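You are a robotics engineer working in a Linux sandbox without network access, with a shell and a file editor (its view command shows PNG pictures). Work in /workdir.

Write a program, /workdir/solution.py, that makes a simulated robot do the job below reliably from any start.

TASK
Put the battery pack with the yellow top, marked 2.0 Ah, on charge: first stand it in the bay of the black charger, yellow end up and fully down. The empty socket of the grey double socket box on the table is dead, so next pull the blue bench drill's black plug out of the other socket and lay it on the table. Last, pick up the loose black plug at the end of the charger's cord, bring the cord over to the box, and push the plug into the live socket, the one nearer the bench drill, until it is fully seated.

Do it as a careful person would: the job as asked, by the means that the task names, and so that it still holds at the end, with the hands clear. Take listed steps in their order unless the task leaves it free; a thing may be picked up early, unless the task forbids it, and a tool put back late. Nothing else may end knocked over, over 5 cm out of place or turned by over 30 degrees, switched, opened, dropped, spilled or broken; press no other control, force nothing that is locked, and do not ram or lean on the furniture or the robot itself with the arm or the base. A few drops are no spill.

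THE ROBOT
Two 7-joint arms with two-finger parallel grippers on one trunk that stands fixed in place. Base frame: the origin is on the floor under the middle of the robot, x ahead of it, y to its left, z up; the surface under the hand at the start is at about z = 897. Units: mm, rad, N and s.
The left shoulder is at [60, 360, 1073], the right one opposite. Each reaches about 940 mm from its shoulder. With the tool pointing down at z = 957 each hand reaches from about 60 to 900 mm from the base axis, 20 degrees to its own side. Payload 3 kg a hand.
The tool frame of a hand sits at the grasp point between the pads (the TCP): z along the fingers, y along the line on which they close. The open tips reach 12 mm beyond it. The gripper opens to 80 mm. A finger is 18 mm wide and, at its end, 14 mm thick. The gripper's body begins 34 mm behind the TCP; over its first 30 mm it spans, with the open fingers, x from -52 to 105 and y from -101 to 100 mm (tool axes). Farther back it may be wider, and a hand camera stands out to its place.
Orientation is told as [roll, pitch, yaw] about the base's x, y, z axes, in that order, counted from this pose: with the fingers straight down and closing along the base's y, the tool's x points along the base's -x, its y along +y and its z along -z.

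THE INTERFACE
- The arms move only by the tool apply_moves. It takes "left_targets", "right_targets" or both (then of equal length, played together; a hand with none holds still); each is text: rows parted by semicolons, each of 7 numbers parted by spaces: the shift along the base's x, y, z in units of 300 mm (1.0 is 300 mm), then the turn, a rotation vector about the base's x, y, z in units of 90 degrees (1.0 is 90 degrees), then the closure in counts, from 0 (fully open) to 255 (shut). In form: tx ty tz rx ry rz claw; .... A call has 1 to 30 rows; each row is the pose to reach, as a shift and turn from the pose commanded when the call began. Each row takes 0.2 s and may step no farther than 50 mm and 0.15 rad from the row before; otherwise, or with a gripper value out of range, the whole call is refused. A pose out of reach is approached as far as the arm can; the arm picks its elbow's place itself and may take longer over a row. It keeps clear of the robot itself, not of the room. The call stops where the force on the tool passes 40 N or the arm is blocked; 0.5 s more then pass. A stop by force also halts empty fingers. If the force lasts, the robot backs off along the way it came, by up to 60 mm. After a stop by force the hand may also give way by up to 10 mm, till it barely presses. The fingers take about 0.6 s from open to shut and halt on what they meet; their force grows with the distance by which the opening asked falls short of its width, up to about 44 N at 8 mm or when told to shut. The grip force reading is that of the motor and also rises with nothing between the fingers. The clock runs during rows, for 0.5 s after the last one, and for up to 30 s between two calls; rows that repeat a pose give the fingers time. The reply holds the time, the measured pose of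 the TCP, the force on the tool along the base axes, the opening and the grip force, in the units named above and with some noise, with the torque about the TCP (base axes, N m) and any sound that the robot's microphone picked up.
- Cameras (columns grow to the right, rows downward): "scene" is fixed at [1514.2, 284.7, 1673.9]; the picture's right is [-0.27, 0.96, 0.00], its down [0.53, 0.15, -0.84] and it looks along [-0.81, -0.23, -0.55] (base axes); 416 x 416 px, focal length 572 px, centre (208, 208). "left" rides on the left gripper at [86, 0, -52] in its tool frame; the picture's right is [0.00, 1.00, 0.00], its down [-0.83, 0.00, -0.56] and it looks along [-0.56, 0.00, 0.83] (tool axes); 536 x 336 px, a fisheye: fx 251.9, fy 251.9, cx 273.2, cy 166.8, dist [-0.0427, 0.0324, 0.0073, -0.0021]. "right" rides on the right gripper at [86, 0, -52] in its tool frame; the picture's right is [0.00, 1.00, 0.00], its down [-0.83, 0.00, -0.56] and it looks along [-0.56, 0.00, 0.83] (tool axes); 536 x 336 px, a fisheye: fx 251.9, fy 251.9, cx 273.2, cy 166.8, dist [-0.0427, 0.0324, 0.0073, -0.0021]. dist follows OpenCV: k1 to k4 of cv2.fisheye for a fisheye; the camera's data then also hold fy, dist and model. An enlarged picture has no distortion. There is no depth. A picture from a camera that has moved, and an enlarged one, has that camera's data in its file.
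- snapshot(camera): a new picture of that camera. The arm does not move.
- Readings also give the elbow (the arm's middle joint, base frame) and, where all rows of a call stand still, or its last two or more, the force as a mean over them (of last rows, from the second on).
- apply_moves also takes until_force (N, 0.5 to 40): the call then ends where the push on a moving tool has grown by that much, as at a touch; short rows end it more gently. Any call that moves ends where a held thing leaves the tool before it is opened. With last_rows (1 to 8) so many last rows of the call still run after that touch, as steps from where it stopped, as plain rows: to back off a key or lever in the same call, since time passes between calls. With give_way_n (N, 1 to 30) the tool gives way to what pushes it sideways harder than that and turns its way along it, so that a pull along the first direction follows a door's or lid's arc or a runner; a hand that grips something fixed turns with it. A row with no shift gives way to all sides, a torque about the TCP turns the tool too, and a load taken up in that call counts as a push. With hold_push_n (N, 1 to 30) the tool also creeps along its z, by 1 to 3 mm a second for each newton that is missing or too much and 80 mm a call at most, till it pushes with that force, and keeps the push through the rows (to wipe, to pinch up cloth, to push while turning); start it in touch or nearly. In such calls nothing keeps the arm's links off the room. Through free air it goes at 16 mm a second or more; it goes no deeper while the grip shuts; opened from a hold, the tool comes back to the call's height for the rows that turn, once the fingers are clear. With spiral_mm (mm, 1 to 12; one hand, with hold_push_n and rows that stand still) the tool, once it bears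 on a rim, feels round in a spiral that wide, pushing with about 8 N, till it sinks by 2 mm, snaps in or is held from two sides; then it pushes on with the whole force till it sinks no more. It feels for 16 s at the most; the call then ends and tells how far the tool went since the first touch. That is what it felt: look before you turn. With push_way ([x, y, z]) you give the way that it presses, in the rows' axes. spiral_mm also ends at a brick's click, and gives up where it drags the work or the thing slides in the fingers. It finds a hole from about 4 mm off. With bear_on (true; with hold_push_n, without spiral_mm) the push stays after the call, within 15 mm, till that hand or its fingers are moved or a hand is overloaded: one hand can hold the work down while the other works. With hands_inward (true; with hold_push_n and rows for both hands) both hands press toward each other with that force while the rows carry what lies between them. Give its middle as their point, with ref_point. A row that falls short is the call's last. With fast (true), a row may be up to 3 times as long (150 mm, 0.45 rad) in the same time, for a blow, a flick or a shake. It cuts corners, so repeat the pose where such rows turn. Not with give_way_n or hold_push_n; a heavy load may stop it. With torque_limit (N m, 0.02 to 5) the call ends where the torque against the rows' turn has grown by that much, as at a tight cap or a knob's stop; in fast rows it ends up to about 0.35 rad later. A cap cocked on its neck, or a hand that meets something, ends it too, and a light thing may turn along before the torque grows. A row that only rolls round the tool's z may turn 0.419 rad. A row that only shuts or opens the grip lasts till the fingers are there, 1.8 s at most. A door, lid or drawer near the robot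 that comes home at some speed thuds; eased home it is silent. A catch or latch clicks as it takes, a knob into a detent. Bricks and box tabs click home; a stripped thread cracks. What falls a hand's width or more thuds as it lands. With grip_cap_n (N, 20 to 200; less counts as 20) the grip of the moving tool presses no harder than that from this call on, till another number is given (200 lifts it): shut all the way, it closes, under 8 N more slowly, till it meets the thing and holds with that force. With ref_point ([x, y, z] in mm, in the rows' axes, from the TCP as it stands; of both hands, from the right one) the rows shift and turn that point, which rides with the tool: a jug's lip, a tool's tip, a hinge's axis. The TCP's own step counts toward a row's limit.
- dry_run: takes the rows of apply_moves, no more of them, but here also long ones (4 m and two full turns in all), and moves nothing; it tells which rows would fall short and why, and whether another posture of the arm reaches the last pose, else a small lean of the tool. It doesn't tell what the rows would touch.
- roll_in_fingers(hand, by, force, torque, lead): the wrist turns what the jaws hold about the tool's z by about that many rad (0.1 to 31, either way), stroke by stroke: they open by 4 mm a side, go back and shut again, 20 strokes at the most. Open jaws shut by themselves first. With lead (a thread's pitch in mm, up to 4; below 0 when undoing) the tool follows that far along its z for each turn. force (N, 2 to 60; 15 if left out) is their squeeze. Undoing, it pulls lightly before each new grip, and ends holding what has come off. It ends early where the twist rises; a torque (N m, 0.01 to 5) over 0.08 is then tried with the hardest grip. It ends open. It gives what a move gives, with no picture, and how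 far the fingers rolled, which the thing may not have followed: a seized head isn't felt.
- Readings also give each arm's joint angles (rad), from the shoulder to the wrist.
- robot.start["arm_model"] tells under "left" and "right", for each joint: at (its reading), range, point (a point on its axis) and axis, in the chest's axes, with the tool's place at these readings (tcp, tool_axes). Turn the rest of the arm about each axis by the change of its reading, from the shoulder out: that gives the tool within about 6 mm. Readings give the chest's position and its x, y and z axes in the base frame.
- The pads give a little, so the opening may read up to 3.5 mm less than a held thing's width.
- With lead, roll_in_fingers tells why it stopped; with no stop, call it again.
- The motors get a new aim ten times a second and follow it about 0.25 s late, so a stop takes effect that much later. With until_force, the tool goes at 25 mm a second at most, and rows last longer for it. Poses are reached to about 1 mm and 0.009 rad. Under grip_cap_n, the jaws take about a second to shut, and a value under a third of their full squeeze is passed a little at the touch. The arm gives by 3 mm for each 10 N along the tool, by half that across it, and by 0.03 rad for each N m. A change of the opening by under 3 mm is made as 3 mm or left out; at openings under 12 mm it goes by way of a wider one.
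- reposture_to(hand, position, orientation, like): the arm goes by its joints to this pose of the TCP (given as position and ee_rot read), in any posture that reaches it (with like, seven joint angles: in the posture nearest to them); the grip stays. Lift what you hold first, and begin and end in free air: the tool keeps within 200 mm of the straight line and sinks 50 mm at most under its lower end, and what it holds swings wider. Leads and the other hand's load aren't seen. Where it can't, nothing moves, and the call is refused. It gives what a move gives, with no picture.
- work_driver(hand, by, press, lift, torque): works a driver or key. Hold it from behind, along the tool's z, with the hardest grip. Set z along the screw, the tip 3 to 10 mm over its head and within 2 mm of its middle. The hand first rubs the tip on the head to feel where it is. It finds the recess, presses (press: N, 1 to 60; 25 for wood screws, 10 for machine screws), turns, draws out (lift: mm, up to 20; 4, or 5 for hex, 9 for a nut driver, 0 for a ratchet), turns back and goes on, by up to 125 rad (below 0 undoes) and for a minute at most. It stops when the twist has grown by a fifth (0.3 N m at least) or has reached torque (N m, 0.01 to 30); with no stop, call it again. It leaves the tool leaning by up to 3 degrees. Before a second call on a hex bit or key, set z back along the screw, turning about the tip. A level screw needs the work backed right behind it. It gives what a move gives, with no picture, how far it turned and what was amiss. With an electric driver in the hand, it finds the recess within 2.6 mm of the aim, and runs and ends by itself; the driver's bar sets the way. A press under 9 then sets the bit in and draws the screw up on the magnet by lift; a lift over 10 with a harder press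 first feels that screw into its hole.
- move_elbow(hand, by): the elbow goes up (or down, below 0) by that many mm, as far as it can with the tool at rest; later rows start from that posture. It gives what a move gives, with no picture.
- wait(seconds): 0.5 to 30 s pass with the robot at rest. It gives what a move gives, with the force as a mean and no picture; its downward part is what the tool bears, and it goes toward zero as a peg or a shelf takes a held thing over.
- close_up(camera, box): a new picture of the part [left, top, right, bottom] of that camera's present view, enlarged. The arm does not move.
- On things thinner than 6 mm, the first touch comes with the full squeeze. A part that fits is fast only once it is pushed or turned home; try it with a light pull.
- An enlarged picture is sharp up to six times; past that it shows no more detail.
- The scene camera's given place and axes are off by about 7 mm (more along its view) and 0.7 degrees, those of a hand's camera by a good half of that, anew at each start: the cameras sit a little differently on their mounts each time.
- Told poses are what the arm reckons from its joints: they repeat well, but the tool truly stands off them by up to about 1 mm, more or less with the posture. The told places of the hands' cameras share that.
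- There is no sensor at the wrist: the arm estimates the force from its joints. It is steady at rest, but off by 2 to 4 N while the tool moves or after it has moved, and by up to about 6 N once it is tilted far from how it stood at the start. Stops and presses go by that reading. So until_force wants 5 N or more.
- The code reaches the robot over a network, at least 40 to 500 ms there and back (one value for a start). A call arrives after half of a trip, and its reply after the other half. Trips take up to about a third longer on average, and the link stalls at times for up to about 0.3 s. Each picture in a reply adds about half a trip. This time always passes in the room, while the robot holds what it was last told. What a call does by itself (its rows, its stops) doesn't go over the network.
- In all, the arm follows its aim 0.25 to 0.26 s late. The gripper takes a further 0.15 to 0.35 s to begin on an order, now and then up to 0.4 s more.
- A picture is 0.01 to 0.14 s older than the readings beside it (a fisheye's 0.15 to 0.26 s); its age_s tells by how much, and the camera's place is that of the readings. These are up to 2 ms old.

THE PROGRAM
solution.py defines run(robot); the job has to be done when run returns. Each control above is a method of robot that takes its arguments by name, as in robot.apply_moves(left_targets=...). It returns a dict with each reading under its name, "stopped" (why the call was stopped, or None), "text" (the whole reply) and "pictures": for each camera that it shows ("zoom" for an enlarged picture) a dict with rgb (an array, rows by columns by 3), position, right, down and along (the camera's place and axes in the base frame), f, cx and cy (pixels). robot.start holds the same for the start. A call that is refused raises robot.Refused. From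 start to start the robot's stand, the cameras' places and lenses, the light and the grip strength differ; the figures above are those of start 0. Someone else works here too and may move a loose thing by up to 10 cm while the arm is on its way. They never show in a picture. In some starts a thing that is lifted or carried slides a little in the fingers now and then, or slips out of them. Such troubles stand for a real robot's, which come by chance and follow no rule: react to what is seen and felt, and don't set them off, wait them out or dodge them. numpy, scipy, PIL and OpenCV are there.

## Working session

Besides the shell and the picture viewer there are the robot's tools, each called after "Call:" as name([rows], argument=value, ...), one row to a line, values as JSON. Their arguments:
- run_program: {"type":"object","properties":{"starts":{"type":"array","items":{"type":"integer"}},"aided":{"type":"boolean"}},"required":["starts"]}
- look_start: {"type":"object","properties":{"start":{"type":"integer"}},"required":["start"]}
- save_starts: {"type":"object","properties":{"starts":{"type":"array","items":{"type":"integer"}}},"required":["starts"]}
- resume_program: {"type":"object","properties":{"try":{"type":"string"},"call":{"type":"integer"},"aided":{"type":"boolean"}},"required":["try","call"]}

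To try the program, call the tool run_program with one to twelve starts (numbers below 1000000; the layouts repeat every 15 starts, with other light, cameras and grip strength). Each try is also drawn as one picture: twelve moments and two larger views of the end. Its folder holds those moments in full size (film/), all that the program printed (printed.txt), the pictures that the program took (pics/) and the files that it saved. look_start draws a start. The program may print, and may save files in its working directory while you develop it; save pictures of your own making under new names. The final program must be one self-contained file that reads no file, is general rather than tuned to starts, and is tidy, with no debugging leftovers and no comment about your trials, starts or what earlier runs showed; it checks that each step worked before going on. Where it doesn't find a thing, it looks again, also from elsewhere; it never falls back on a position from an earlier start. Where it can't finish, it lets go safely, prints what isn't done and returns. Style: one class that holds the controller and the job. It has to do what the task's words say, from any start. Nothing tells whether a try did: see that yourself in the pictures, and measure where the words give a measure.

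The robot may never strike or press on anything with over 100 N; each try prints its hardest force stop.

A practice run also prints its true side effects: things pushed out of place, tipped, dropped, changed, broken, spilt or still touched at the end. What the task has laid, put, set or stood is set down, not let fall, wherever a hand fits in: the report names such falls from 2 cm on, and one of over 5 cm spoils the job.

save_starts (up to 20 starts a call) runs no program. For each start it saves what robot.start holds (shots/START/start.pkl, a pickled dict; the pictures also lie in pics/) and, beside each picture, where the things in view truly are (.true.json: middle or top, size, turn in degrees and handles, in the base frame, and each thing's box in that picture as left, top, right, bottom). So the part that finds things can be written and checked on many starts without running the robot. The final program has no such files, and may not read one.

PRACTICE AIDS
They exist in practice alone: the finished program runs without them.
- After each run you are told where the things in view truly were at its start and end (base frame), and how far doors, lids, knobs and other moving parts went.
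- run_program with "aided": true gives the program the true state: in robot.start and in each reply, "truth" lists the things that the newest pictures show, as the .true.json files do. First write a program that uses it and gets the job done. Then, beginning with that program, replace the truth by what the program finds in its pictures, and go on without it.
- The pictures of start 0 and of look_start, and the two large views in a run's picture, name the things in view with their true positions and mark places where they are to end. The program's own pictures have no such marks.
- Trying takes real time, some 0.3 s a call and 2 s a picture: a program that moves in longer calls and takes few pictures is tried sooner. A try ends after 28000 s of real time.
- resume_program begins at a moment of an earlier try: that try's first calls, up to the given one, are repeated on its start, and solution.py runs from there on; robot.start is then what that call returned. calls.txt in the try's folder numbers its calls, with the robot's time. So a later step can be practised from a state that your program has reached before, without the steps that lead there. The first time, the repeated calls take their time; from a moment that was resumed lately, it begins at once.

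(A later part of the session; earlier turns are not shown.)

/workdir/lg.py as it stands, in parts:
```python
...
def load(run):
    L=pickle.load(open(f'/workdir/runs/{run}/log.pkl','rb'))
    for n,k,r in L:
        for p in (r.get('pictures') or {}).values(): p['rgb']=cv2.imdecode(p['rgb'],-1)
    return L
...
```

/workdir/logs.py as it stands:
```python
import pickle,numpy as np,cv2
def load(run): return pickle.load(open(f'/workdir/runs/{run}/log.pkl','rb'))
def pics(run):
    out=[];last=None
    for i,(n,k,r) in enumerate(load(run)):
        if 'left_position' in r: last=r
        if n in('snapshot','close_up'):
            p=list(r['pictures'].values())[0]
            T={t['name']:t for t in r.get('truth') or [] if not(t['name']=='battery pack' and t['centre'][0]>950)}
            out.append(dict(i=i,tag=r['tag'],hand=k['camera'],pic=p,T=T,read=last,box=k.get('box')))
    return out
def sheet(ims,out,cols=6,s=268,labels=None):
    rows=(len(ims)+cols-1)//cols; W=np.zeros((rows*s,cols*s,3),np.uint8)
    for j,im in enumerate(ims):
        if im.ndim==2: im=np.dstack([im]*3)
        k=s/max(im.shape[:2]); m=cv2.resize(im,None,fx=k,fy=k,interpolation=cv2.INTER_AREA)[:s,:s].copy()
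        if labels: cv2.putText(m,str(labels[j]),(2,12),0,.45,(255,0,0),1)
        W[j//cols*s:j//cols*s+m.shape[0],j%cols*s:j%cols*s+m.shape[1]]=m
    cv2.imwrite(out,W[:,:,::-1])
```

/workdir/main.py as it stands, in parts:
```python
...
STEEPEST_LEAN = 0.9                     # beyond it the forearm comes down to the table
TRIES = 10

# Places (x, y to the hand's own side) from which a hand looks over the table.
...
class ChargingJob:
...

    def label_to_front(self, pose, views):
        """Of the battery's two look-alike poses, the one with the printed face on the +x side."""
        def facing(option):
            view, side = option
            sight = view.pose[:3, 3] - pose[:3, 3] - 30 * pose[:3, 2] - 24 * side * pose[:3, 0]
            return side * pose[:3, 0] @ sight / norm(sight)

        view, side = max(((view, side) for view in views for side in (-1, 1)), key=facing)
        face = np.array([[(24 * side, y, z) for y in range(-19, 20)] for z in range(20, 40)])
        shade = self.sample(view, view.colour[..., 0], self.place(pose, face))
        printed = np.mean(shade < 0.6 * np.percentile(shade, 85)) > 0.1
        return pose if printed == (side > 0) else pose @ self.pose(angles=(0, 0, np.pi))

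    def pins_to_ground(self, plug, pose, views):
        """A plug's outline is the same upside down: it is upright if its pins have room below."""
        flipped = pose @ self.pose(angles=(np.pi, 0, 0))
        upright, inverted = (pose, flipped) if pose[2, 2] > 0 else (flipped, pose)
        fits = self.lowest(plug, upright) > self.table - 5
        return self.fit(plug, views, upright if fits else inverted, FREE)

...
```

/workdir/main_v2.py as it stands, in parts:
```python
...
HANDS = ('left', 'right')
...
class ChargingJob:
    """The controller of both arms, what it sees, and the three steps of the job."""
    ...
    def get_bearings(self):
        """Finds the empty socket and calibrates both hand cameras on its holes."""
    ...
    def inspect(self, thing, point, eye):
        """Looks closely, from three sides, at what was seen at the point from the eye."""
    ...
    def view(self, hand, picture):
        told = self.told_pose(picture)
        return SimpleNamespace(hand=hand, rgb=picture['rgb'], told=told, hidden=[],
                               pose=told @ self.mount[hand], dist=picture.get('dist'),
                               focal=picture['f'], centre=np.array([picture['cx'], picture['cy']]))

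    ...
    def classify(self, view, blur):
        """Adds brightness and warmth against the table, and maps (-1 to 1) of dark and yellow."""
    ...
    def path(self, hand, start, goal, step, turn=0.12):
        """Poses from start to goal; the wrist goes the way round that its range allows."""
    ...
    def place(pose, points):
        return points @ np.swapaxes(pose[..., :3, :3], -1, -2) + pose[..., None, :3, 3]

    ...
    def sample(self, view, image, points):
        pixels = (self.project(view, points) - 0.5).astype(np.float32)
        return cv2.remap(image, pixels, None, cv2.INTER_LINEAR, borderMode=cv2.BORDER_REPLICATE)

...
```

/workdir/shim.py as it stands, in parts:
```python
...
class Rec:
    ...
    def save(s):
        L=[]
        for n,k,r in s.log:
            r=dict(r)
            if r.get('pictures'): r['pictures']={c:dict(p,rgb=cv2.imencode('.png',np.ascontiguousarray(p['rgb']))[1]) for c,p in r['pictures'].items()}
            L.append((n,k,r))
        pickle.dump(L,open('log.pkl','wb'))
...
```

```bash
cd /workdir && sed -n 195,302p runs/021_start2002/calls.txt | awk '{printf "%s %s %s | ", $1,$2,$4} NR%6==0{print ""}'; echo; ls runs/021_start2002/pics | head -5; ls runs/021_start2002/pics | wc -l; ls runs/021_start2002/pics | grep png | tr '\n' ' '; cat mont.py; cat mk.sh; cat shim.py
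```

```text
195 301.6 close_up | 196 303.7 apply_moves | 197 306.9 apply_moves | 198 307.2 close_up | 199 307.6 dry_run | 200 311.9 apply_moves | 
201 312.1 close_up | 202 312.6 close_up | 203 314.3 apply_moves | 204 319.2 apply_moves | 205 321.0 apply_moves | 206 323.1 apply_moves | 
207 323.4 dry_run | 208 325.4 apply_moves | 209 327.4 apply_moves | 210 330.4 reposture_to | 211 330.6 snapshot | 212 331.1 dry_run | 
213 334.1 apply_moves | 214 334.4 close_up | 215 334.9 dry_run | 216 337.8 apply_moves | 217 338.1 close_up | 218 338.5 dry_run | 
219 341.5 apply_moves | 220 341.7 close_up | 221 342.8 dry_run | 222 345.9 apply_moves | 223 346.2 snapshot | 224 346.8 dry_run | 
225 349.7 apply_moves | 226 350.0 close_up | 227 350.4 dry_run | 228 353.4 apply_moves | 229 353.6 close_up | 230 354.0 dry_run | 
231 357.0 apply_moves | 232 357.2 close_up | 233 359.2 dry_run | 234 359.5 dry_run | 235 359.8 dry_run | 236 360.0 dry_run | 
237 360.3 dry_run | 238 360.5 dry_run | 239 360.8 dry_run | 240 363.3 apply_moves | 241 366.5 apply_moves | 242 366.8 close_up | 
243 370.5 apply_moves | 244 370.8 close_up | 245 372.7 apply_moves | 246 375.8 apply_moves | 247 378.0 apply_moves | 248 380.2 apply_moves | 
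249 380.4 dry_run | 250 382.6 apply_moves | 251 382.9 snapshot | 252 383.4 dry_run | 253 386.4 apply_moves | 254 386.7 close_up | 
255 387.1 dry_run | 256 390.1 apply_moves | 257 390.4 close_up | 258 390.8 dry_run | 259 393.8 apply_moves | 260 394.0 close_up | 
261 395.1 dry_run | 262 398.1 apply_moves | 263 398.4 snapshot | 264 398.9 dry_run | 265 401.9 apply_moves | 266 402.1 close_up | 
267 402.6 dry_run | 268 405.5 apply_moves | 269 405.8 close_up | 270 406.2 dry_run | 271 409.2 apply_moves | 272 409.4 close_up | 
273 411.4 dry_run | 274 411.7 dry_run | 275 411.9 dry_run | 276 412.2 dry_run | 277 412.5 dry_run | 278 412.7 dry_run | 
279 413.0 dry_run | 280 415.5 apply_moves | 281 418.7 apply_moves | 282 419.0 close_up | 283 422.8 apply_moves | 284 423.0 close_up | 
285 425.0 apply_moves | 286 428.1 apply_moves | 287 428.4 close_up | 288 429.2 dry_run | 289 434.0 apply_moves | 290 436.8 apply_moves | 
291 437.0 close_up | 292 437.7 close_up | 293 439.5 apply_moves | 294 444.3 apply_moves | 295 446.0 apply_moves | 296 448.2 apply_moves | 
297 448.5 dry_run | 298 450.5 apply_moves | 299 456.6 apply_moves | 300 456.9 snapshot | 301 457.4 dry_run | 302 460.4 apply_moves | 

000_left.json
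000_left.png
000_right.json
000_right.png
000_scene.json
246
000_left.png 000_right.png 000_scene.png 003_right.png 004_zoom.png 005_zoom.png 007_zoom.png 010_zoom.png 014_zoom.png 018_zoom.png 022_zoom.png 025_zoom.png 030_zoom.png 034_zoom.png 037_zoom.png 041_zoom.png 044_zoom.png 048_left.png 052_zoom.png 055_zoom.png 059_zoom.png 061_left.png 065_zoom.png 068_zoom.png 072_zoom.png 077_zoom.png 079_zoom.png 088_left.png 092_zoom.png 095_zoom.png 099_zoom.png 102_left.png 106_zoom.png 109_zoom.png 113_zoom.png 127_zoom.png 130_zoom.png 133_zoom.png 145_left.png 148_zoom.png 152_zoom.png 155_zoom.png 158_left.png 162_zoom.png 165_zoom.png 168_zoom.png 173_zoom.png 175_zoom.png 179_zoom.png 187_zoom.png 197_left.png 200_zoom.png 204_zoom.png 207_zoom.png 210_left.png 213_zoom.png 217_zoom.png 220_zoom.png 225_zoom.png 227_zoom.png 230_zoom.png 233_zoom.png 234_zoom.png 244_left.png 248_zoom.png 251_zoom.png 254_zoom.png 257_left.png 261_zoom.png 264_zoom.png 267_zoom.png 277_zoom.png 280_zoom.png 287_left.png 290_zoom.png 294_zoom.png 297_zoom.png 300_left.png 303_zoom.png 306_zoom.png 309_zoom.png 320_zoom.png 322_zoom.png 325_zoom.png 330_zoom.png 331_zoom.png 339_left.png 343_zoom.png 346_zoom.png 349_zoom.png 352_left.png 355_zoom.png 358_zoom.png 362_zoom.png 365_right.png 368_zoom.png 372_zoom.png 375_zoom.png 379_right.png 382_zoom.png 385_zoom.png 388_zoom.png 393_zoom.png 395_zoom.png 399_zoom.png 403_zoom.png 412_right.png 415_zoom.png 419_zoom.png 422_zoom.png 424_zoom.png 427_right.png 430_zoom.png 433_zoom.png 436_zoom.png 442_zoom.png 444_zoom.png 447_zoom.png 450_zoom.png 462_right.png 465_zoom.png 469_zoom.png 472_zoom.png import sys,glob
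from PIL import Image, ImageDraw
def mont(files,out,cols=3,size=None):
    ims=[Image.open(f).convert('RGB') for f in files]
    if size: ims=[i.resize((int(i.width*size),int(i.height*size)),Image.LANCZOS) for i in ims]
    w=max(i.width for i in ims);h=max(i.height for i in ims)
    W=Image.new('RGB',(w*min(cols,len(ims)),h*((len(ims)+cols-1)//cols)))
    for j,(i,f) in enumerate(zip(ims,files)):
        ImageDraw.Draw(i).text((3,3),'/'.join(f.split('/')[-3:]).replace('/pics',''),fill=(255,0,0))
        W.paste(i,(w*(j%cols),h*(j//cols)))
    W.save(out)
if __name__=='__main__':
    mont(sys.argv[4:],sys.argv[1],int(sys.argv[2]),float(sys.argv[3]))
#!/bin/bash
cd /workdir; cp main.py solution.py
cat >> solution.py <<F


def run(robot):
    import sys; sys.path.insert(0, '/workdir')
    import shim, inject
    shim.run(ChargingJob, robot, prepare=${1:-None})
F
"""Development only: records calls and traces the job."""
import pickle, traceback, numpy as np, cv2, copy
from scipy.spatial.transform import Rotation
NAMES={'battery pack':'battery pack','charger':'battery charger',"drill's plug":'drill plug',"charger's plug":'charger plug'}
class Rec:
    def __init__(s,robot):
        s._r=robot; s.start=robot.start; s.Refused=robot.Refused; s.log=[('start',{},robot.start)]; s.T={}; s.out=None
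    def __getattr__(s,name):
        f=getattr(s._r,name)
        def g(**k):
            r=f(**k); s.log.append((name,k,r))
            for t in r.get('truth') or []:
                if not(t['name']=='battery pack' and t['centre'][0]>940): s.T[t['name']]=t
            if name=='apply_moves' and (r.get('stopped') or r.get('heard')):
                h='left' if 'left_targets' in k else 'right'
                s.out(f"   . {h} {r[h+'_position']} op {r[h+'_opening']} {(r.get('stopped') or '').split(': ')[-1][:45]} | {r.get('heard')}")
            if name=='reposture_to': s.out(f"   reposture {k['hand']} {r[k['hand']+'_joint angles']}")
            return r
        return g
    def save(s):
        L=[]
        for n,k,r in s.log:
            r=dict(r)
            if r.get('pictures'): r['pictures']={c:dict(p,rgb=cv2.imencode('.png',np.ascontiguousarray(p['rgb']))[1]) for c,p in r['pictures'].items()}
            L.append((n,k,r))
        pickle.dump(L,open('log.pkl','wb'))
def fmt(p): return f"{np.round(p[:3,3],1).tolist()} {np.round(Rotation.from_matrix(p[:3,:3]).as_euler('xyz',degrees=True)).astype(int).tolist()}"
def run(Job,robot,save=True,path='trace.txt',prepare=None):
    rec=Rec(robot); f=open(path,'w'); job=Job(rec); sup=[0]
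    def out(t): f.write(f"{len(rec.log)-1:4d} {job.readings['time_s']:6.1f} {t}\n"); f.flush()
    rec.out=out
    def err(thing,pose):
        t=rec.T.get(NAMES[thing.name])
        if t is None: return ''
        c=(pose@{'battery pack':(0,0,0,1),'charger':(17.3,0,24.5,1)}.get(thing.name,(0,0,-9.5,1)))[:3]
        return f" ERR {np.round(c-t['centre'],1).tolist()} tilt {t['tilt']} yaw {t['yaw']}"
    def wrap(name,say):
        if not hasattr(job,name): return
        m=getattr(job,name)
        def g(*a,**k):
            r=m(*a,**k); t=say(r,*a)
            if t: out(name+' '+t)
            return r
        setattr(job,name,g)
    def keep(r,*a): sup[0]=r[1]
    wrap('fit',keep); wrap('recognise',keep)
    wrap('inspect',lambda r,t,*a:f"{t.name} {r[1]:.2f} {fmt(r[0])}{err(t,r[0])}")
    wrap('still_there',lambda r,t,*a:f"{r} {sup[0]:.2f}{err(t,t.pose)}")
    wrap('measure_hold',lambda r,t:f"{r} {sup[0]:.2f} "+(fmt(t.held)+err(t,t.pose) if r else ''))
    wrap('choose_hold',lambda r,t:'False' if r[0] is None else fmt(r[0])+f' w{r[1]}')
    wrap('choose_resting_pose',lambda r,*a:'False' if r is None else fmt(r))
    wrap('lower',lambda r,*a:f'{r:.1f}')
    for n in('pick','lower_into_bay','push_into_socket','press_home','set_down','release'): wrap(n,lambda r,*a:str(r))
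    wrap('find_empty_socket',lambda r:fmt(r))
    wrap('calibrate',lambda r,h:f"{h} {fmt(job.dead_socket)} mount {np.round(job.mount[h][:3,3],1).tolist()}")
    wrap('measure_live_socket',lambda r:fmt(job.seat))
    try:
        if prepare: prepare(job)
        job.run()
    except Exception: out(traceback.format_exc()); print(traceback.format_exc()[-600:])
    finally:
        out('end')
        if save: rec.save()
    return job
```

```bash
cd /workdir && P=runs/021_start2002/pics; python mont.py view/a.png 6 0.5 $P/{233,234,261,264,267,277,280,303,306,309,320,322,325,330,331,355,358,362}_zoom.png; python -c "
from PIL import Image; print(Image.open('view/a.png').size)"
```

```text
(1608, 804)
```

View /workdir/view/a.png

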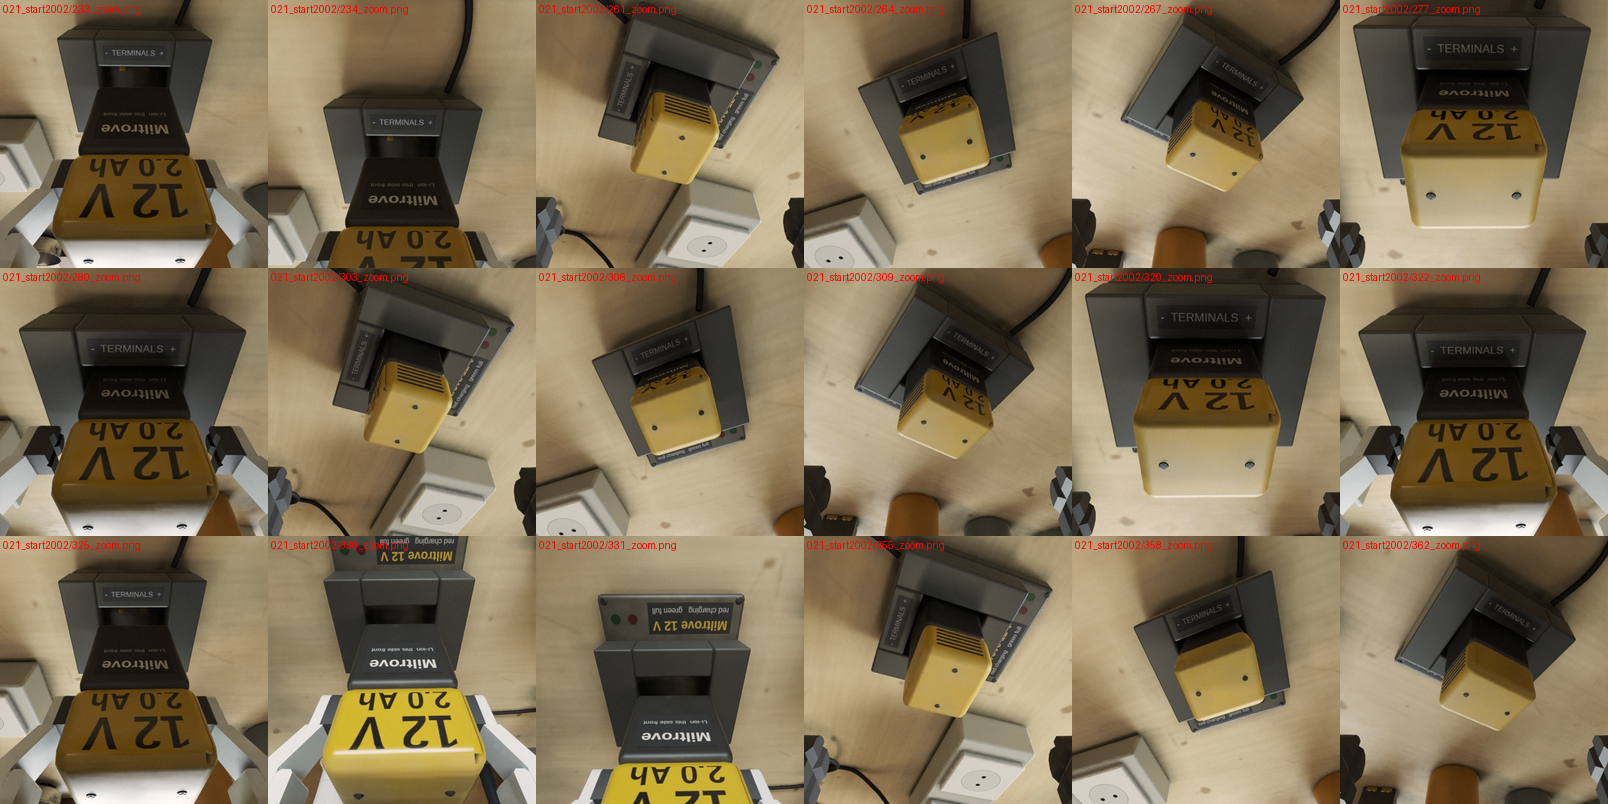

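```bash
cd /workdir && P=runs/021_start2002/pics; python mont.py view/a.png 4 0.75 $P/{106,109,113,127,162,165,168,173,179,187,213,217,220,225,227,230}_zoom.png; python -c "
from PIL import Image; print(Image.open('view/a.png').size)"
```

```text
(1608, 1608)
```

View /workdir/view/a.png

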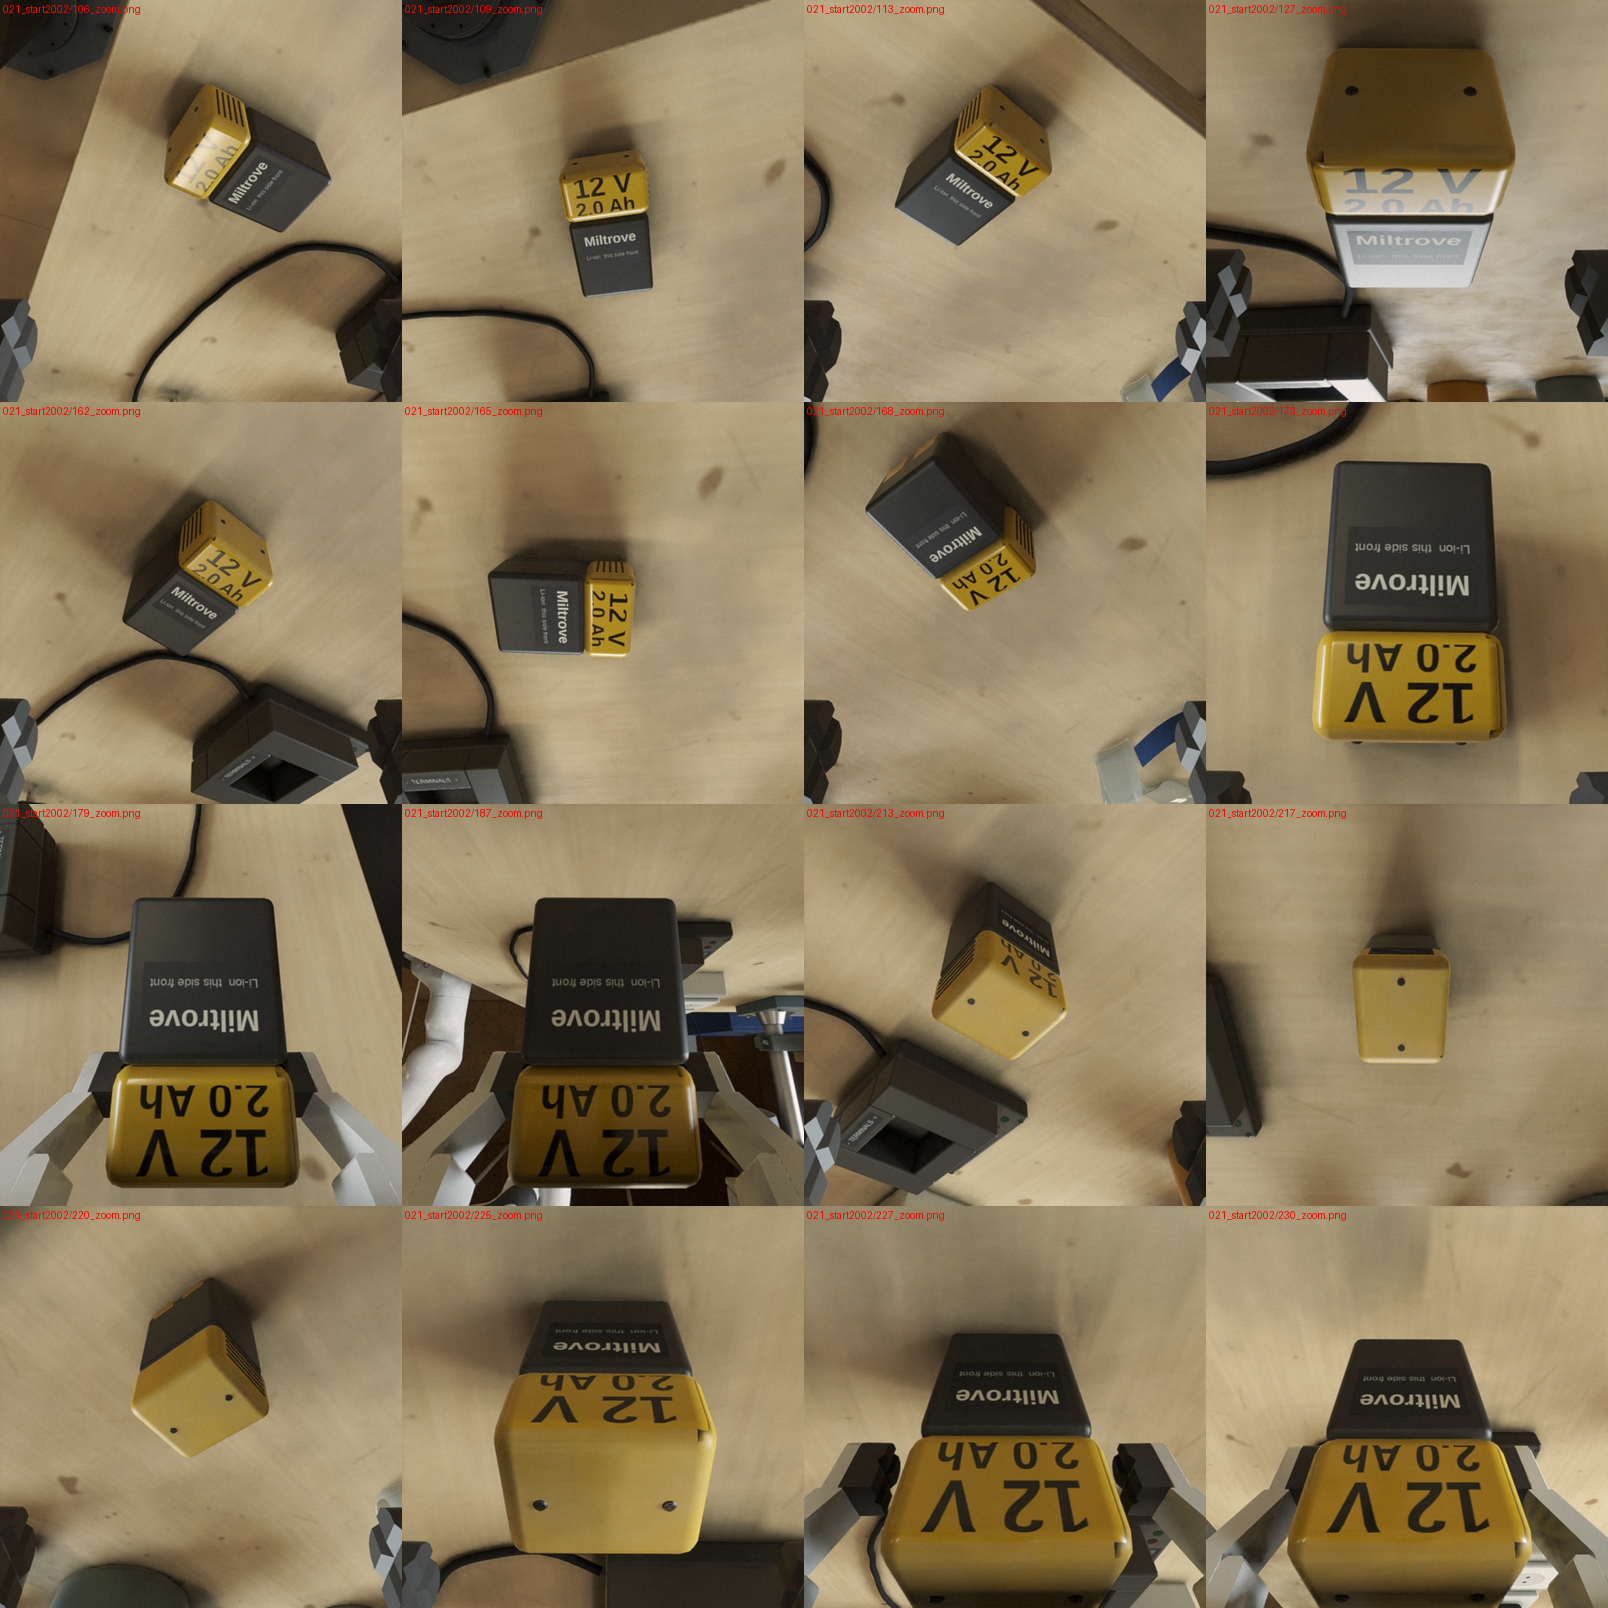

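```bash
cd /workdir && cat t12.py | head -70; echo ------; cat ds.py | head -60; ls runs | sed 's/_start.*//' | sort | uniq -c | tr '\n' ' '; ls runs/*/log.pkl | wc -l; cat runs/021_start2002/pics/213_zoom.json; nproc
```

```text
# ranking of the true thing among blobs, over logged wide pictures
import sys,glob
from ds import *; from main import *; import shim
res={}
for run in sys.argv[1:]:
  L=lg.load(run); j=ChargingJob(R(L[0][2])); j.table=897.5; T={}
  for i,(n,k,r) in enumerate(L):
    for t in r.get('truth') or []:
        if not(t['name']=='battery pack' and t['centre'][0]>940): T[t['name']]=t
    if n in('apply_moves','reposture_to'): j.readings=r
    if n!='snapshot' or i<30: continue
    h=k['camera']; v=j.view(h,r['pictures'][h]); j.classify(v,.6); v.hidden=j.finger_outlines(h,v)
    for th in ((j.battery,j.charger) if h=='left' else (j.drill_plug,j.charger_plug)):
        B=j.blobs(v,th)
        def dist(name,p,dz):
            c=np.array(T[name]['centre'])+(0,0,dz); e=v.pose[:3,3]; c=e+(c-e)*(p[2]-e[2])/(c[2]-e[2]); return norm(c-p)
        nm=shim.NAMES[th.name]
        if nm not in T: continue
        names=[n for n in('drill plug','charger plug') if n in T] if h=='right' else [nm]
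        true=[s for s,p in B if dist(nm,p,10)<45]; false=[s for s,p in B if all(dist(n,p,10)>45 for n in names)]
        res.setdefault((th.name,'high' if T[nm]['centre'][2]>945 else 'low'),[]).append((max(true,default=0),max(false,default=0)))
for k,v in res.items():
    v=np.array(v); print(k,len(v),'missed',(v[:,0]==0).sum(),'true pct',np.percentile(v[v[:,0]>0,0],[0,10,50]),'false pct',np.percentile(v[:,1],[50,90,100]),'outranked',((v[:,0]<v[:,1])&(v[:,0]>0)).sum())
------
import glob,pickle,lg,numpy as np
np.set_printoptions(precision=2,suppress=True,linewidth=170)
class R:
    def __init__(s,st): s.start=st
def samples(Job,pred,pat='*'):
    for f in sorted(glob.glob(f'/workdir/data/{pat}.pkl')):
        run=f.split('/')[-1][:-4]; S=[s for s in pickle.load(open(f,'rb')) if pred(s)]
        if not S: continue
        L=lg.load(run)
        for s in S:
            j=Job(R(L[0][2])); j.mount=s['mount']; j.table=s['table']; j.readings=s['readings']
            thing={t.name:t for t in(j.battery,j.charger,j.drill_plug,j.charger_plug)}[s['name']]; vs=[]
            for i in s['calls']:
                v=j.view(thing.hand,L[i][2]['pictures']['zoom']); j.classify(v,1.5); vs.append(v)
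            yield run,s,j,thing,vs
      1 002       1 003       1 004       1 005      12 006       3 007       3 008       2 009       6 010       3 011       1 012       1 013       9 014       1 015       6 016       6 017       6 018       6 019      12 020      12 021 60
{"position": [491.8, 473.4, 1147.3], "right": [0.7796, 0.6263, 0.0009], "down": [0.5183, -0.6459, 0.5606], "along": [0.3517, -0.4365, -0.8281], "f": 559.3, "cx": 271.4, "cy": 200.4, "age_s": 0.215}2
```

```bash
cd /workdir && python - <<'E'
import lg
L=lg.load('020_start505')
for i in (60,135,150):
    for j in range(i,i+10):
        t=[t for t in L[j][2].get('truth') or [] if t['name']=='battery pack']
        if t: print(j,L[j][0],t); break
E
cat lg.py | head -20; ls runs/*/log.pkl 2>/dev/null | head -3; find runs -name log.pkl | wc -l; ls runs/020_start505; ls data | head
```

```text
60 close_up [{'name': 'battery pack', 'centre': [460.0, 270.0, 943.0], 'size': [56.0, 48.0, 92.0], 'yaw': 90.0, 'tilt': 0, 'foot_top_z': [897.0, 989.0]}]
135 apply_moves [{'name': 'battery pack', 'centre': [479.0, 219.0, 925.0], 'size': [56.0, 48.0, 92.0], 'yaw': 81.0, 'tilt': 93, 'foot_top_z': [897.0, 953.0]}]
150 dry_run [{'name': 'battery pack', 'centre': [479.0, 219.0, 925.0], 'size': [56.0, 48.0, 92.0], 'yaw': 81.0, 'tilt': 93, 'foot_top_z': [897.0, 953.0]}]
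import pickle,cv2,sys,numpy as np
from logs import sheet
def load(run):
    L=pickle.load(open(f'/workdir/runs/{run}/log.pkl','rb'))
    for n,k,r in L:
        for p in (r.get('pictures') or {}).values(): p['rgb']=cv2.imdecode(p['rgb'],-1)
    return L
if __name__=='__main__':
    L=load(sys.argv[1]); a,b=int(sys.argv[2]),int(sys.argv[3]); S=[(i,list(r['pictures'].values())[0]['rgb']) for i,(n,k,r) in enumerate(L) if a<=i<=b and n in('snapshot','close_up')]
    cols=int(sys.argv[4]) if len(sys.argv)>4 else 6
    sheet([s[1] for s in S],'/workdir/view/a.png',cols,int(sys.argv[5]) if len(sys.argv)>5 else 230,[s[0] for s in S])
runs/007_start0/log.pkl
runs/007_start2/log.pkl
runs/007_start7/log.pkl
60
calls.txt
film
film.png
log.pkl
pics
printed.txt
solution.py
trace.txt
009_start0.pkl
010_start1.pkl
010_start2.pkl
010_start3.pkl
010_start4.pkl
010_start5.pkl
010_start6.pkl
```

```bash
cd /workdir && cat > t13.py <<'E'
# collect rectified faces of the pack from the pictures of earlier runs
import sys,glob,json,pickle,os
os.environ['OMP_NUM_THREADS']='1'; os.environ['OPENBLAS_NUM_THREADS']='1'
from main_v2 import *
from PIL import Image
def pic(f):
    p=json.load(open(f[:-4]+'.json')); p['rgb']=np.array(Image.open(f).convert('RGB')); return p
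class R: pass
def do(d):
    F=sorted(glob.glob(d+'/pics/*.png'),key=lambda f:int(os.path.basename(f).split('_')[0]))
    r=R(); r.start={'pictures':{h:pic(f'{d}/pics/000_{h}.png') for h in HANDS}}
    for h in HANDS: r.start[h+'_position']=[0,0,0]; r.start[h+'_ee_rot']=[0,0,0]; r.start[h+'_opening']=80
    j=ChargingJob(r); Q=F[3:]
    def look(hand,point=None,radius=0):
        f=Q.pop(0); assert ('zoom' in f)==(point is not None),f
        v=j.view(hand,pic(f)); j.classify(v,0.6 if point is None else 1.5); return v
    j.look=look; j.travel=j.take_stand=j.grip=lambda *a,**k:None
    j.get_bearings(); out=[]
    for i,f in enumerate(Q):
        if f.endswith('_left.png') and all('zoom' in g for g in Q[i+1:i+4]):
            vs=[j.view('left',pic(g)) for g in Q[i+1:i+4]]
            for v in vs: j.classify(v,1.5)
            A=np.zeros((3,3)); b=np.zeros(3)
            for v in vs:
                w=v.pose[:3,:3]@np.r_[(np.array(v.rgb.shape[1::-1])/2-v.centre)/v.focal,1]; w/=norm(w); M=np.eye(3)-np.outer(w,w); A+=M; b+=M@v.pose[:3,3]
            p=np.linalg.solve(A,b)
            if np.mean([norm(v.pose[:3,3]-p) for v in vs])>250: continue
            it=iter(vs); j.look=lambda *a:next(it); j.battery.pose=None
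            pose,s=j.inspect(j.battery,p,np.array(pic(f)['position']))
            if s>0.52: out.append(dict(run=d,files=Q[i+1:i+4],pose=pose,support=s,mount=j.mount['left'],wood=j.wood['left']))
    return out
for d in sys.argv[1:]:
    try: o=do(d); pickle.dump(o,open('faces/'+os.path.basename(d)+'.pkl','wb')); print(d,len(o),flush=True)
    except Exception as e: print(d,'ERR',repr(e)[:80],flush=True)
E
mkdir -p faces; ls -d runs/01[4-9]_* runs/02[01]_* | xargs -P2 -n6 python t13.py 2>&1 | tr '\n' ';' | sed 's/runs\///g'
```

```text
014_start18 2;014_start24 2;014_start19 2;014_start25 4;014_start20 2;014_start26 2;015_start23 ERR FileNotFoundError(2, 'No such file or directory');014_start21 2;016_start18 2;014_start22 2;014_start23 1;016_start19 3;017_start20 2;016_start20 4;016_start21 3;017_start21 7;016_start22 2;017_start22 3;016_start23 7;017_start18 2;017_start23 5;017_start19 2;018_start18 4;018_start21 2;018_start23 5;019_start21 5;018_start24 6;019_start22 5;018_start25 4;018_start26 4;019_start24 8;019_start18 5;019_start25 3;020_start101 2;019_start20 4;020_start1010 3;020_start1111 2;020_start606 2;020_start1212 2;020_start707 2;020_start202 3;020_start808 2;020_start303 3;020_start909 3;020_start404 2;021_start2001 2;020_start505 5;021_start2002 7;021_start2003 3;021_start2009 2;021_start2010 2;021_start2004 3;021_start2011 2;021_start2005 2;021_start2012 2;021_start2006 2;021_start2007 2;021_start2008 4;
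```

```bash
cd /workdir && cat > t14.py <<'E'
import glob,pickle,json
from main_v2 import *
from PIL import Image, ImageDraw
def pic(f):
    p=json.load(open(f[:-4]+'.json')); p['rgb']=np.array(Image.open(f).convert('RGB')); return p
def load():
    j=ChargingJob.__new__(ChargingJob)
    for f in sorted(glob.glob('faces/*.pkl')):
        for s in pickle.load(open(f,'rb')):
            j.mount={'left':s['mount']}; j.wood={'left':s['wood']}
            vs=[j.view('left',pic(g)) for g in s['files']]
            for v in vs: j.classify(v,1.5)
            yield j,s,vs
if __name__=='__main__':
  rows=[]
  for j,s,vs in load():
    pose=s['pose']
    for k,v in enumerate(vs):
        for side in(-1,1):
            sight=v.pose[:3,3]-pose[:3,3]-30*pose[:3,2]-24*side*pose[:3,0]; fa=side*pose[:3,0]@sight/norm(sight)
            if fa<0.15: continue
            face=np.array([[(24*side,y*side,z) for y in range(-19,20)] for z in range(39,19,-1)])
            P=j.place(pose,face)
            rgb=j.sample(v,v.rgb.astype(np.float32),P); sh=j.sample(v,v.colour[...,0],P); w=j.sample(v,v.colour[...,1],P)
            rows.append(dict(name=s['files'][k].replace('runs/','').replace('/pics','').replace('_zoom.png','').replace('_start',':'),key=s['files'][0],side=side,facing=fa,rgb=rgb,shade=sh,warm=w))
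  pickle.dump(rows,open('rows.pkl','wb')); print(len(rows))
E
python t14.py; cat > t15.py <<'E'
import pickle,numpy as np,cv2
from PIL import Image, ImageDraw
from scipy import ndimage
rows=pickle.load(open('rows.pkl','rb'))
def old(r): return np.mean(r['shade']<0.6*np.percentile(r['shade'],85))
def new(r):
    s=np.log(r['shade']+0.05); return np.abs(np.diff(s,axis=1)).mean()
def sheet(rows,f,cols=16):
    W=Image.new('RGB',(cols*100,(len(rows)+cols-1)//cols*64))
    for i,r in enumerate(rows):
        W.paste(Image.fromarray(r['rgb'].clip(0,255).astype(np.uint8)).resize((96,50),Image.BILINEAR),(i%cols*100,i//cols*64))
        ImageDraw.Draw(W).text((i%cols*100,i//cols*64+50),f"{f(r):.3f} o{old(r):.2f} f{r['facing']:.2f}".replace('0.','.'),fill=(255,255,255))
    W.save('view/a.png')
if __name__=='__main__':
    rows.sort(key=new); v=np.array([new(r) for r in rows]); print(np.histogram(v,bins=[0,.005,.01,.015,.02,.03,.04,.06,.08,.1,.2,1]))
    k=np.searchsorted(v,0.008); print(k); sheet(rows[max(0,k-20):k+140],new)
E
python t15.py
```

```text
517
(array([163, 267,  19,   1,   3,   3,   2,  10,   5,  44,   0]), array([0.   , 0.005, 0.01 , 0.015, 0.02 , 0.03 , 0.04 , 0.06 , 0.08 ,
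       0.1  , 0.2  , 1.   ]))
382
```

View /workdir/view/a.png

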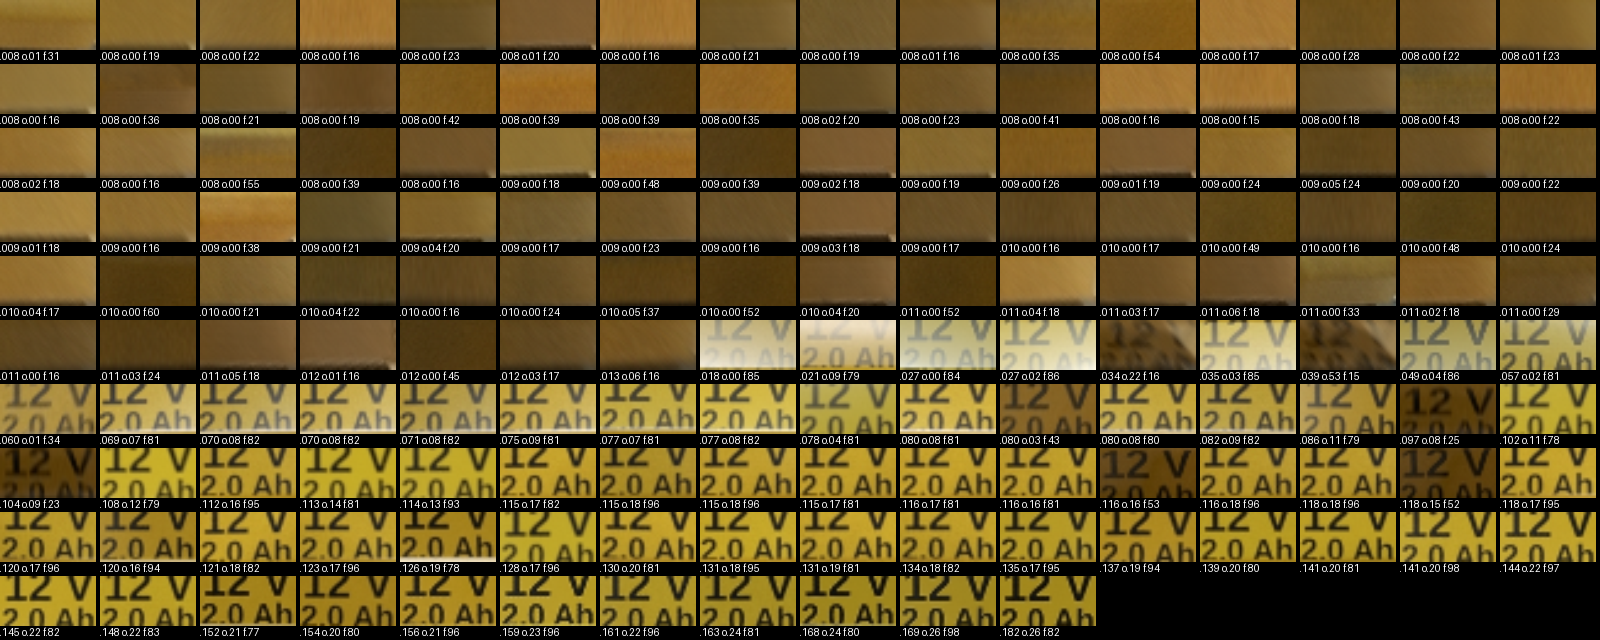

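```bash
cd /workdir && python - <<'E'
s=open('main.py').read()
a=s.index('    def label_to_front'); b=s.index('    def pins_to_ground')
new='''    def label_to_front(self, pose, views):
        """Of the battery's two look-alike poses, the one with the printed face on the +x side.

        Print shows as a fine ripple in brightness, in shade and in glare. Each view has a vote on
        the face that it sees, the more so the more squarely it sees it.
        """
        vote = 0
        for view, side in product(views, (-1, 1)):
            face = [[(24 * side, y, z) for y in range(-19, 20)] for z in range(22, 40)]
            face = self.place(pose, np.array(face))
            sight = view.pose[:3, 3] - face.mean((0, 1))
            facing = max(side * pose[:3, 0] @ sight / norm(sight), 0)
            shade = np.log(self.sample(view, view.colour[..., 0], face) + 0.05)
            ripple = np.abs(np.diff(shade)).mean() + 1e-4
            vote += side * facing * np.log(ripple / PRINT_RIPPLE)
        return pose if vote > 0 else pose @ self.pose(angles=(0, 0, np.pi))

'''
s=s[:a]+new+s[b:]
s=s.replace("TRIES = 10\n","PRINT_RIPPLE = 0.018                    # share by which brightness changes per mm across print\nTRIES = 10\n")
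open('main.py','w').write(s)
E
awk 'length>100' main.py; cat > t16.py <<'E'
import numpy as np,t14,main,pickle
from numpy.linalg import norm
from itertools import product
out=[]
for j,s,vs in t14.load():
    pose=s['pose']; p=main.ChargingJob.label_to_front(j,pose,vs); flip=p[:3,0]@pose[:3,0]<0
    vote=0;det=[]
    for view,side in product(vs,(-1,1)):
        face=j.place(p,np.array([[(24*side,y,z) for y in range(-19,20)] for z in range(22,40)])); sight=view.pose[:3,3]-face.mean((0,1))
        f=max(side*p[:3,0]@sight/norm(sight),0); r=np.abs(np.diff(np.log(j.sample(view,view.colour[...,0],face)+.05))).mean()+1e-4
        vote+=side*f*np.log(r/.018)
        if f>0: det.append((side,round(f,2),round(float(r),3)))
    up=p[2,2]>.9
    out.append((vote,flip,s['files'][0],up,np.round(p[:3,0],1).tolist(),[(a,float(b),c) for a,b,c in det]))
out.sort(key=lambda o:o[0]); print(len(out))
for o in out[:8]: print(o)
print('changed:')
for o in out:
    if o[1]: print(o)
print('upright, label not ahead:')
for o in out:
    if o[3] and o[4][0]<.8: print(o[:5])
E
python t16.py
```

```text
180
(np.float64(0.32553577444189424), np.False_, 'runs/016_start19/pics/115_zoom.png', np.True_, [1.0, -0.0, 0.0], [(-1, 0.09, 0.01), (-1, 0.13, 0.01), (-1, 0.46, 0.012)])
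(np.float64(0.4713726940980477), np.False_, 'runs/016_start19/pics/163_zoom.png', np.True_, [1.0, 0.0, -0.1], [(-1, 0.17, 0.012), (-1, 0.24, 0.011), (-1, 0.52, 0.011)])
(np.float64(0.5091798266992348), np.False_, 'runs/017_start19/pics/116_zoom.png', np.True_, [1.0, 0.0, -0.1], [(-1, 0.16, 0.011), (-1, 0.24, 0.01), (-1, 0.52, 0.011)])
(np.float64(0.5215055847669059), np.False_, 'runs/014_start19/pics/065_zoom.png', np.True_, [1.0, -0.0, 0.0], [(-1, 0.17, 0.009), (-1, 0.16, 0.01), (-1, 0.39, 0.008)])
(np.float64(0.539499946680196), np.False_, 'runs/016_start19/pics/065_zoom.png', np.True_, [1.0, 0.0, 0.0], [(-1, 0.16, 0.008), (-1, 0.16, 0.01), (-1, 0.39, 0.008)])
(np.float64(0.5418974775665748), np.False_, 'runs/017_start19/pics/065_zoom.png', np.True_, [1.0, -0.0, 0.0], [(-1, 0.17, 0.008), (-1, 0.16, 0.009), (-1, 0.39, 0.008)])
(np.float64(0.558218192769887), np.False_, 'runs/021_start2010/pics/115_zoom.png', np.True_, [1.0, -0.0, -0.1], [(-1, 0.17, 0.009), (-1, 0.22, 0.009), (-1, 0.48, 0.01)])
(np.float64(0.5969150553729987), np.False_, 'runs/020_start707/pics/120_zoom.png', np.True_, [1.0, 0.0, -0.0], [(-1, 0.21, 0.01), (-1, 0.22, 0.009), (-1, 0.49, 0.01)])
changed:
(np.float64(1.1690108037261864), np.True_, 'runs/021_start2002/pics/213_zoom.png', np.True_, [-0.0, 1.0, 0.0], [(1, 0.43, 0.078), (-1, 0.39, 0.005)])
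upright, label not ahead:
(np.float64(0.7631211727407827), np.False_, 'runs/019_start24/pics/381_zoom.png', np.True_, [0.7, 0.7, -0.0])
(np.float64(0.9084666447147093), np.False_, 'runs/019_start24/pics/342_zoom.png', np.True_, [0.0, 1.0, -0.0])
(np.float64(1.1690108037261864), np.True_, 'runs/021_start2002/pics/213_zoom.png', np.True_, [-0.0, 1.0, 0.0])
(np.float64(1.450073762957306), np.False_, 'runs/021_start2002/pics/261_zoom.png', np.True_, [-1.0, -0.0, 0.1])
(np.float64(1.4542299758120305), np.False_, 'runs/021_start2002/pics/303_zoom.png', np.True_, [-1.0, -0.0, 0.0])
```

```bash
cd /workdir && cat > t17.py <<'E'
import pickle,numpy as np
from scipy import ndimage
from t15 import new
rows=[r for r in pickle.load(open('rows.pkl','rb'))]
lab=np.array([new(r)>0.016 for r in rows])
for top in (18,16):
 for sz,sy in ((0,0),(1,0),(1,.7),(1.5,.7),(1.5,1),(2,1)):
  for order in (1,2):
    v=np.array([np.abs(np.diff(ndimage.gaussian_filter(np.log(r['shade'][:top]+.05),(sz,sy)),order)).mean() for r in rows])
    print(top,sz,sy,order,'plain 50/99/max',np.percentile(v[~lab],[50,99,100]).round(4),'printed min/10/50',np.percentile(v[lab],[0,10,50]).round(4),'ratio',(np.percentile(v[lab],10)/v[~lab].max()).round(1))
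E
python t17.py
```

```text
18 0 0 1 plain 50/99/max [0.0052 0.0106 0.0126] printed min/10/50 [0.0179 0.0468 0.1222] ratio 3.7
18 0 0 2 plain 50/99/max [0.0058 0.0144 0.0173] printed min/10/50 [0.0194 0.0519 0.1407] ratio 3.0
18 1 0 1 plain 50/99/max [0.0046 0.0098 0.0109] printed min/10/50 [0.0165 0.0434 0.1137] ratio 4.0
18 1 0 2 plain 50/99/max [0.0042 0.013  0.0143] printed min/10/50 [0.0174 0.0474 0.1269] ratio 3.3
18 1 0.7 1 plain 50/99/max [0.0035 0.0089 0.0098] printed min/10/50 [0.0132 0.0359 0.0871] ratio 3.7
18 1 0.7 2 plain 50/99/max [0.0024 0.006  0.0065] printed min/10/50 [0.0117 0.0313 0.0828] ratio 4.8
18 1.5 0.7 1 plain 50/99/max [0.0034 0.0088 0.0095] printed min/10/50 [0.0126 0.0343 0.0835] ratio 3.6
18 1.5 0.7 2 plain 50/99/max [0.0021 0.0056 0.0062] printed min/10/50 [0.0109 0.0292 0.0776] ratio 4.7
18 1.5 1 1 plain 50/99/max [0.003  0.0084 0.0092] printed min/10/50 [0.0103 0.0297 0.0682] ratio 3.2
18 1.5 1 2 plain 50/99/max [0.0015 0.0033 0.0036] printed min/10/50 [0.0079 0.0212 0.0549] ratio 5.9
18 2 1 1 plain 50/99/max [0.0029 0.0084 0.0092] printed min/10/50 [0.01   0.0287 0.0657] ratio 3.1
18 2 1 2 plain 50/99/max [0.0014 0.0032 0.0035] printed min/10/50 [0.0075 0.02   0.0521] ratio 5.6
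16 0 0 1 plain 50/99/max [0.0051 0.0106 0.0128] printed min/10/50 [0.0157 0.0423 0.1157] ratio 3.3
16 0 0 2 plain 50/99/max [0.0057 0.0144 0.0176] printed min/10/50 [0.0185 0.0454 0.1314] ratio 2.6
16 1 0 1 plain 50/99/max [0.0045 0.0097 0.0111] printed min/10/50 [0.0145 0.0391 0.1074] ratio 3.5
16 1 0 2 plain 50/99/max [0.0041 0.0127 0.0142] printed min/10/50 [0.0168 0.0411 0.1182] ratio 2.9
16 1 0.7 1 plain 50/99/max [0.0034 0.0086 0.0099] printed min/10/50 [0.0112 0.0333 0.0845] ratio 3.3
16 1 0.7 2 plain 50/99/max [0.0023 0.0058 0.0064] printed min/10/50 [0.0108 0.028  0.0784] ratio 4.4
16 1.5 0.7 1 plain 50/99/max [0.0032 0.0085 0.0094] printed min/10/50 [0.0108 0.0319 0.081 ] ratio 3.4
16 1.5 0.7 2 plain 50/99/max [0.002  0.0055 0.0062] printed min/10/50 [0.0102 0.0261 0.0731] ratio 4.2
16 1.5 1 1 plain 50/99/max [0.0028 0.0082 0.0091] printed min/10/50 [0.0089 0.0288 0.0677] ratio 3.2
16 1.5 1 2 plain 50/99/max [0.0014 0.0032 0.0037] printed min/10/50 [0.0071 0.0195 0.053 ] ratio 5.3
16 2 1 1 plain 50/99/max [0.0027 0.0082 0.0091] printed min/10/50 [0.0086 0.0279 0.0654] ratio 3.1
16 2 1 2 plain 50/99/max [0.0013 0.0031 0.0036] printed min/10/50 [0.0068 0.0183 0.0502] ratio 5.1
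```

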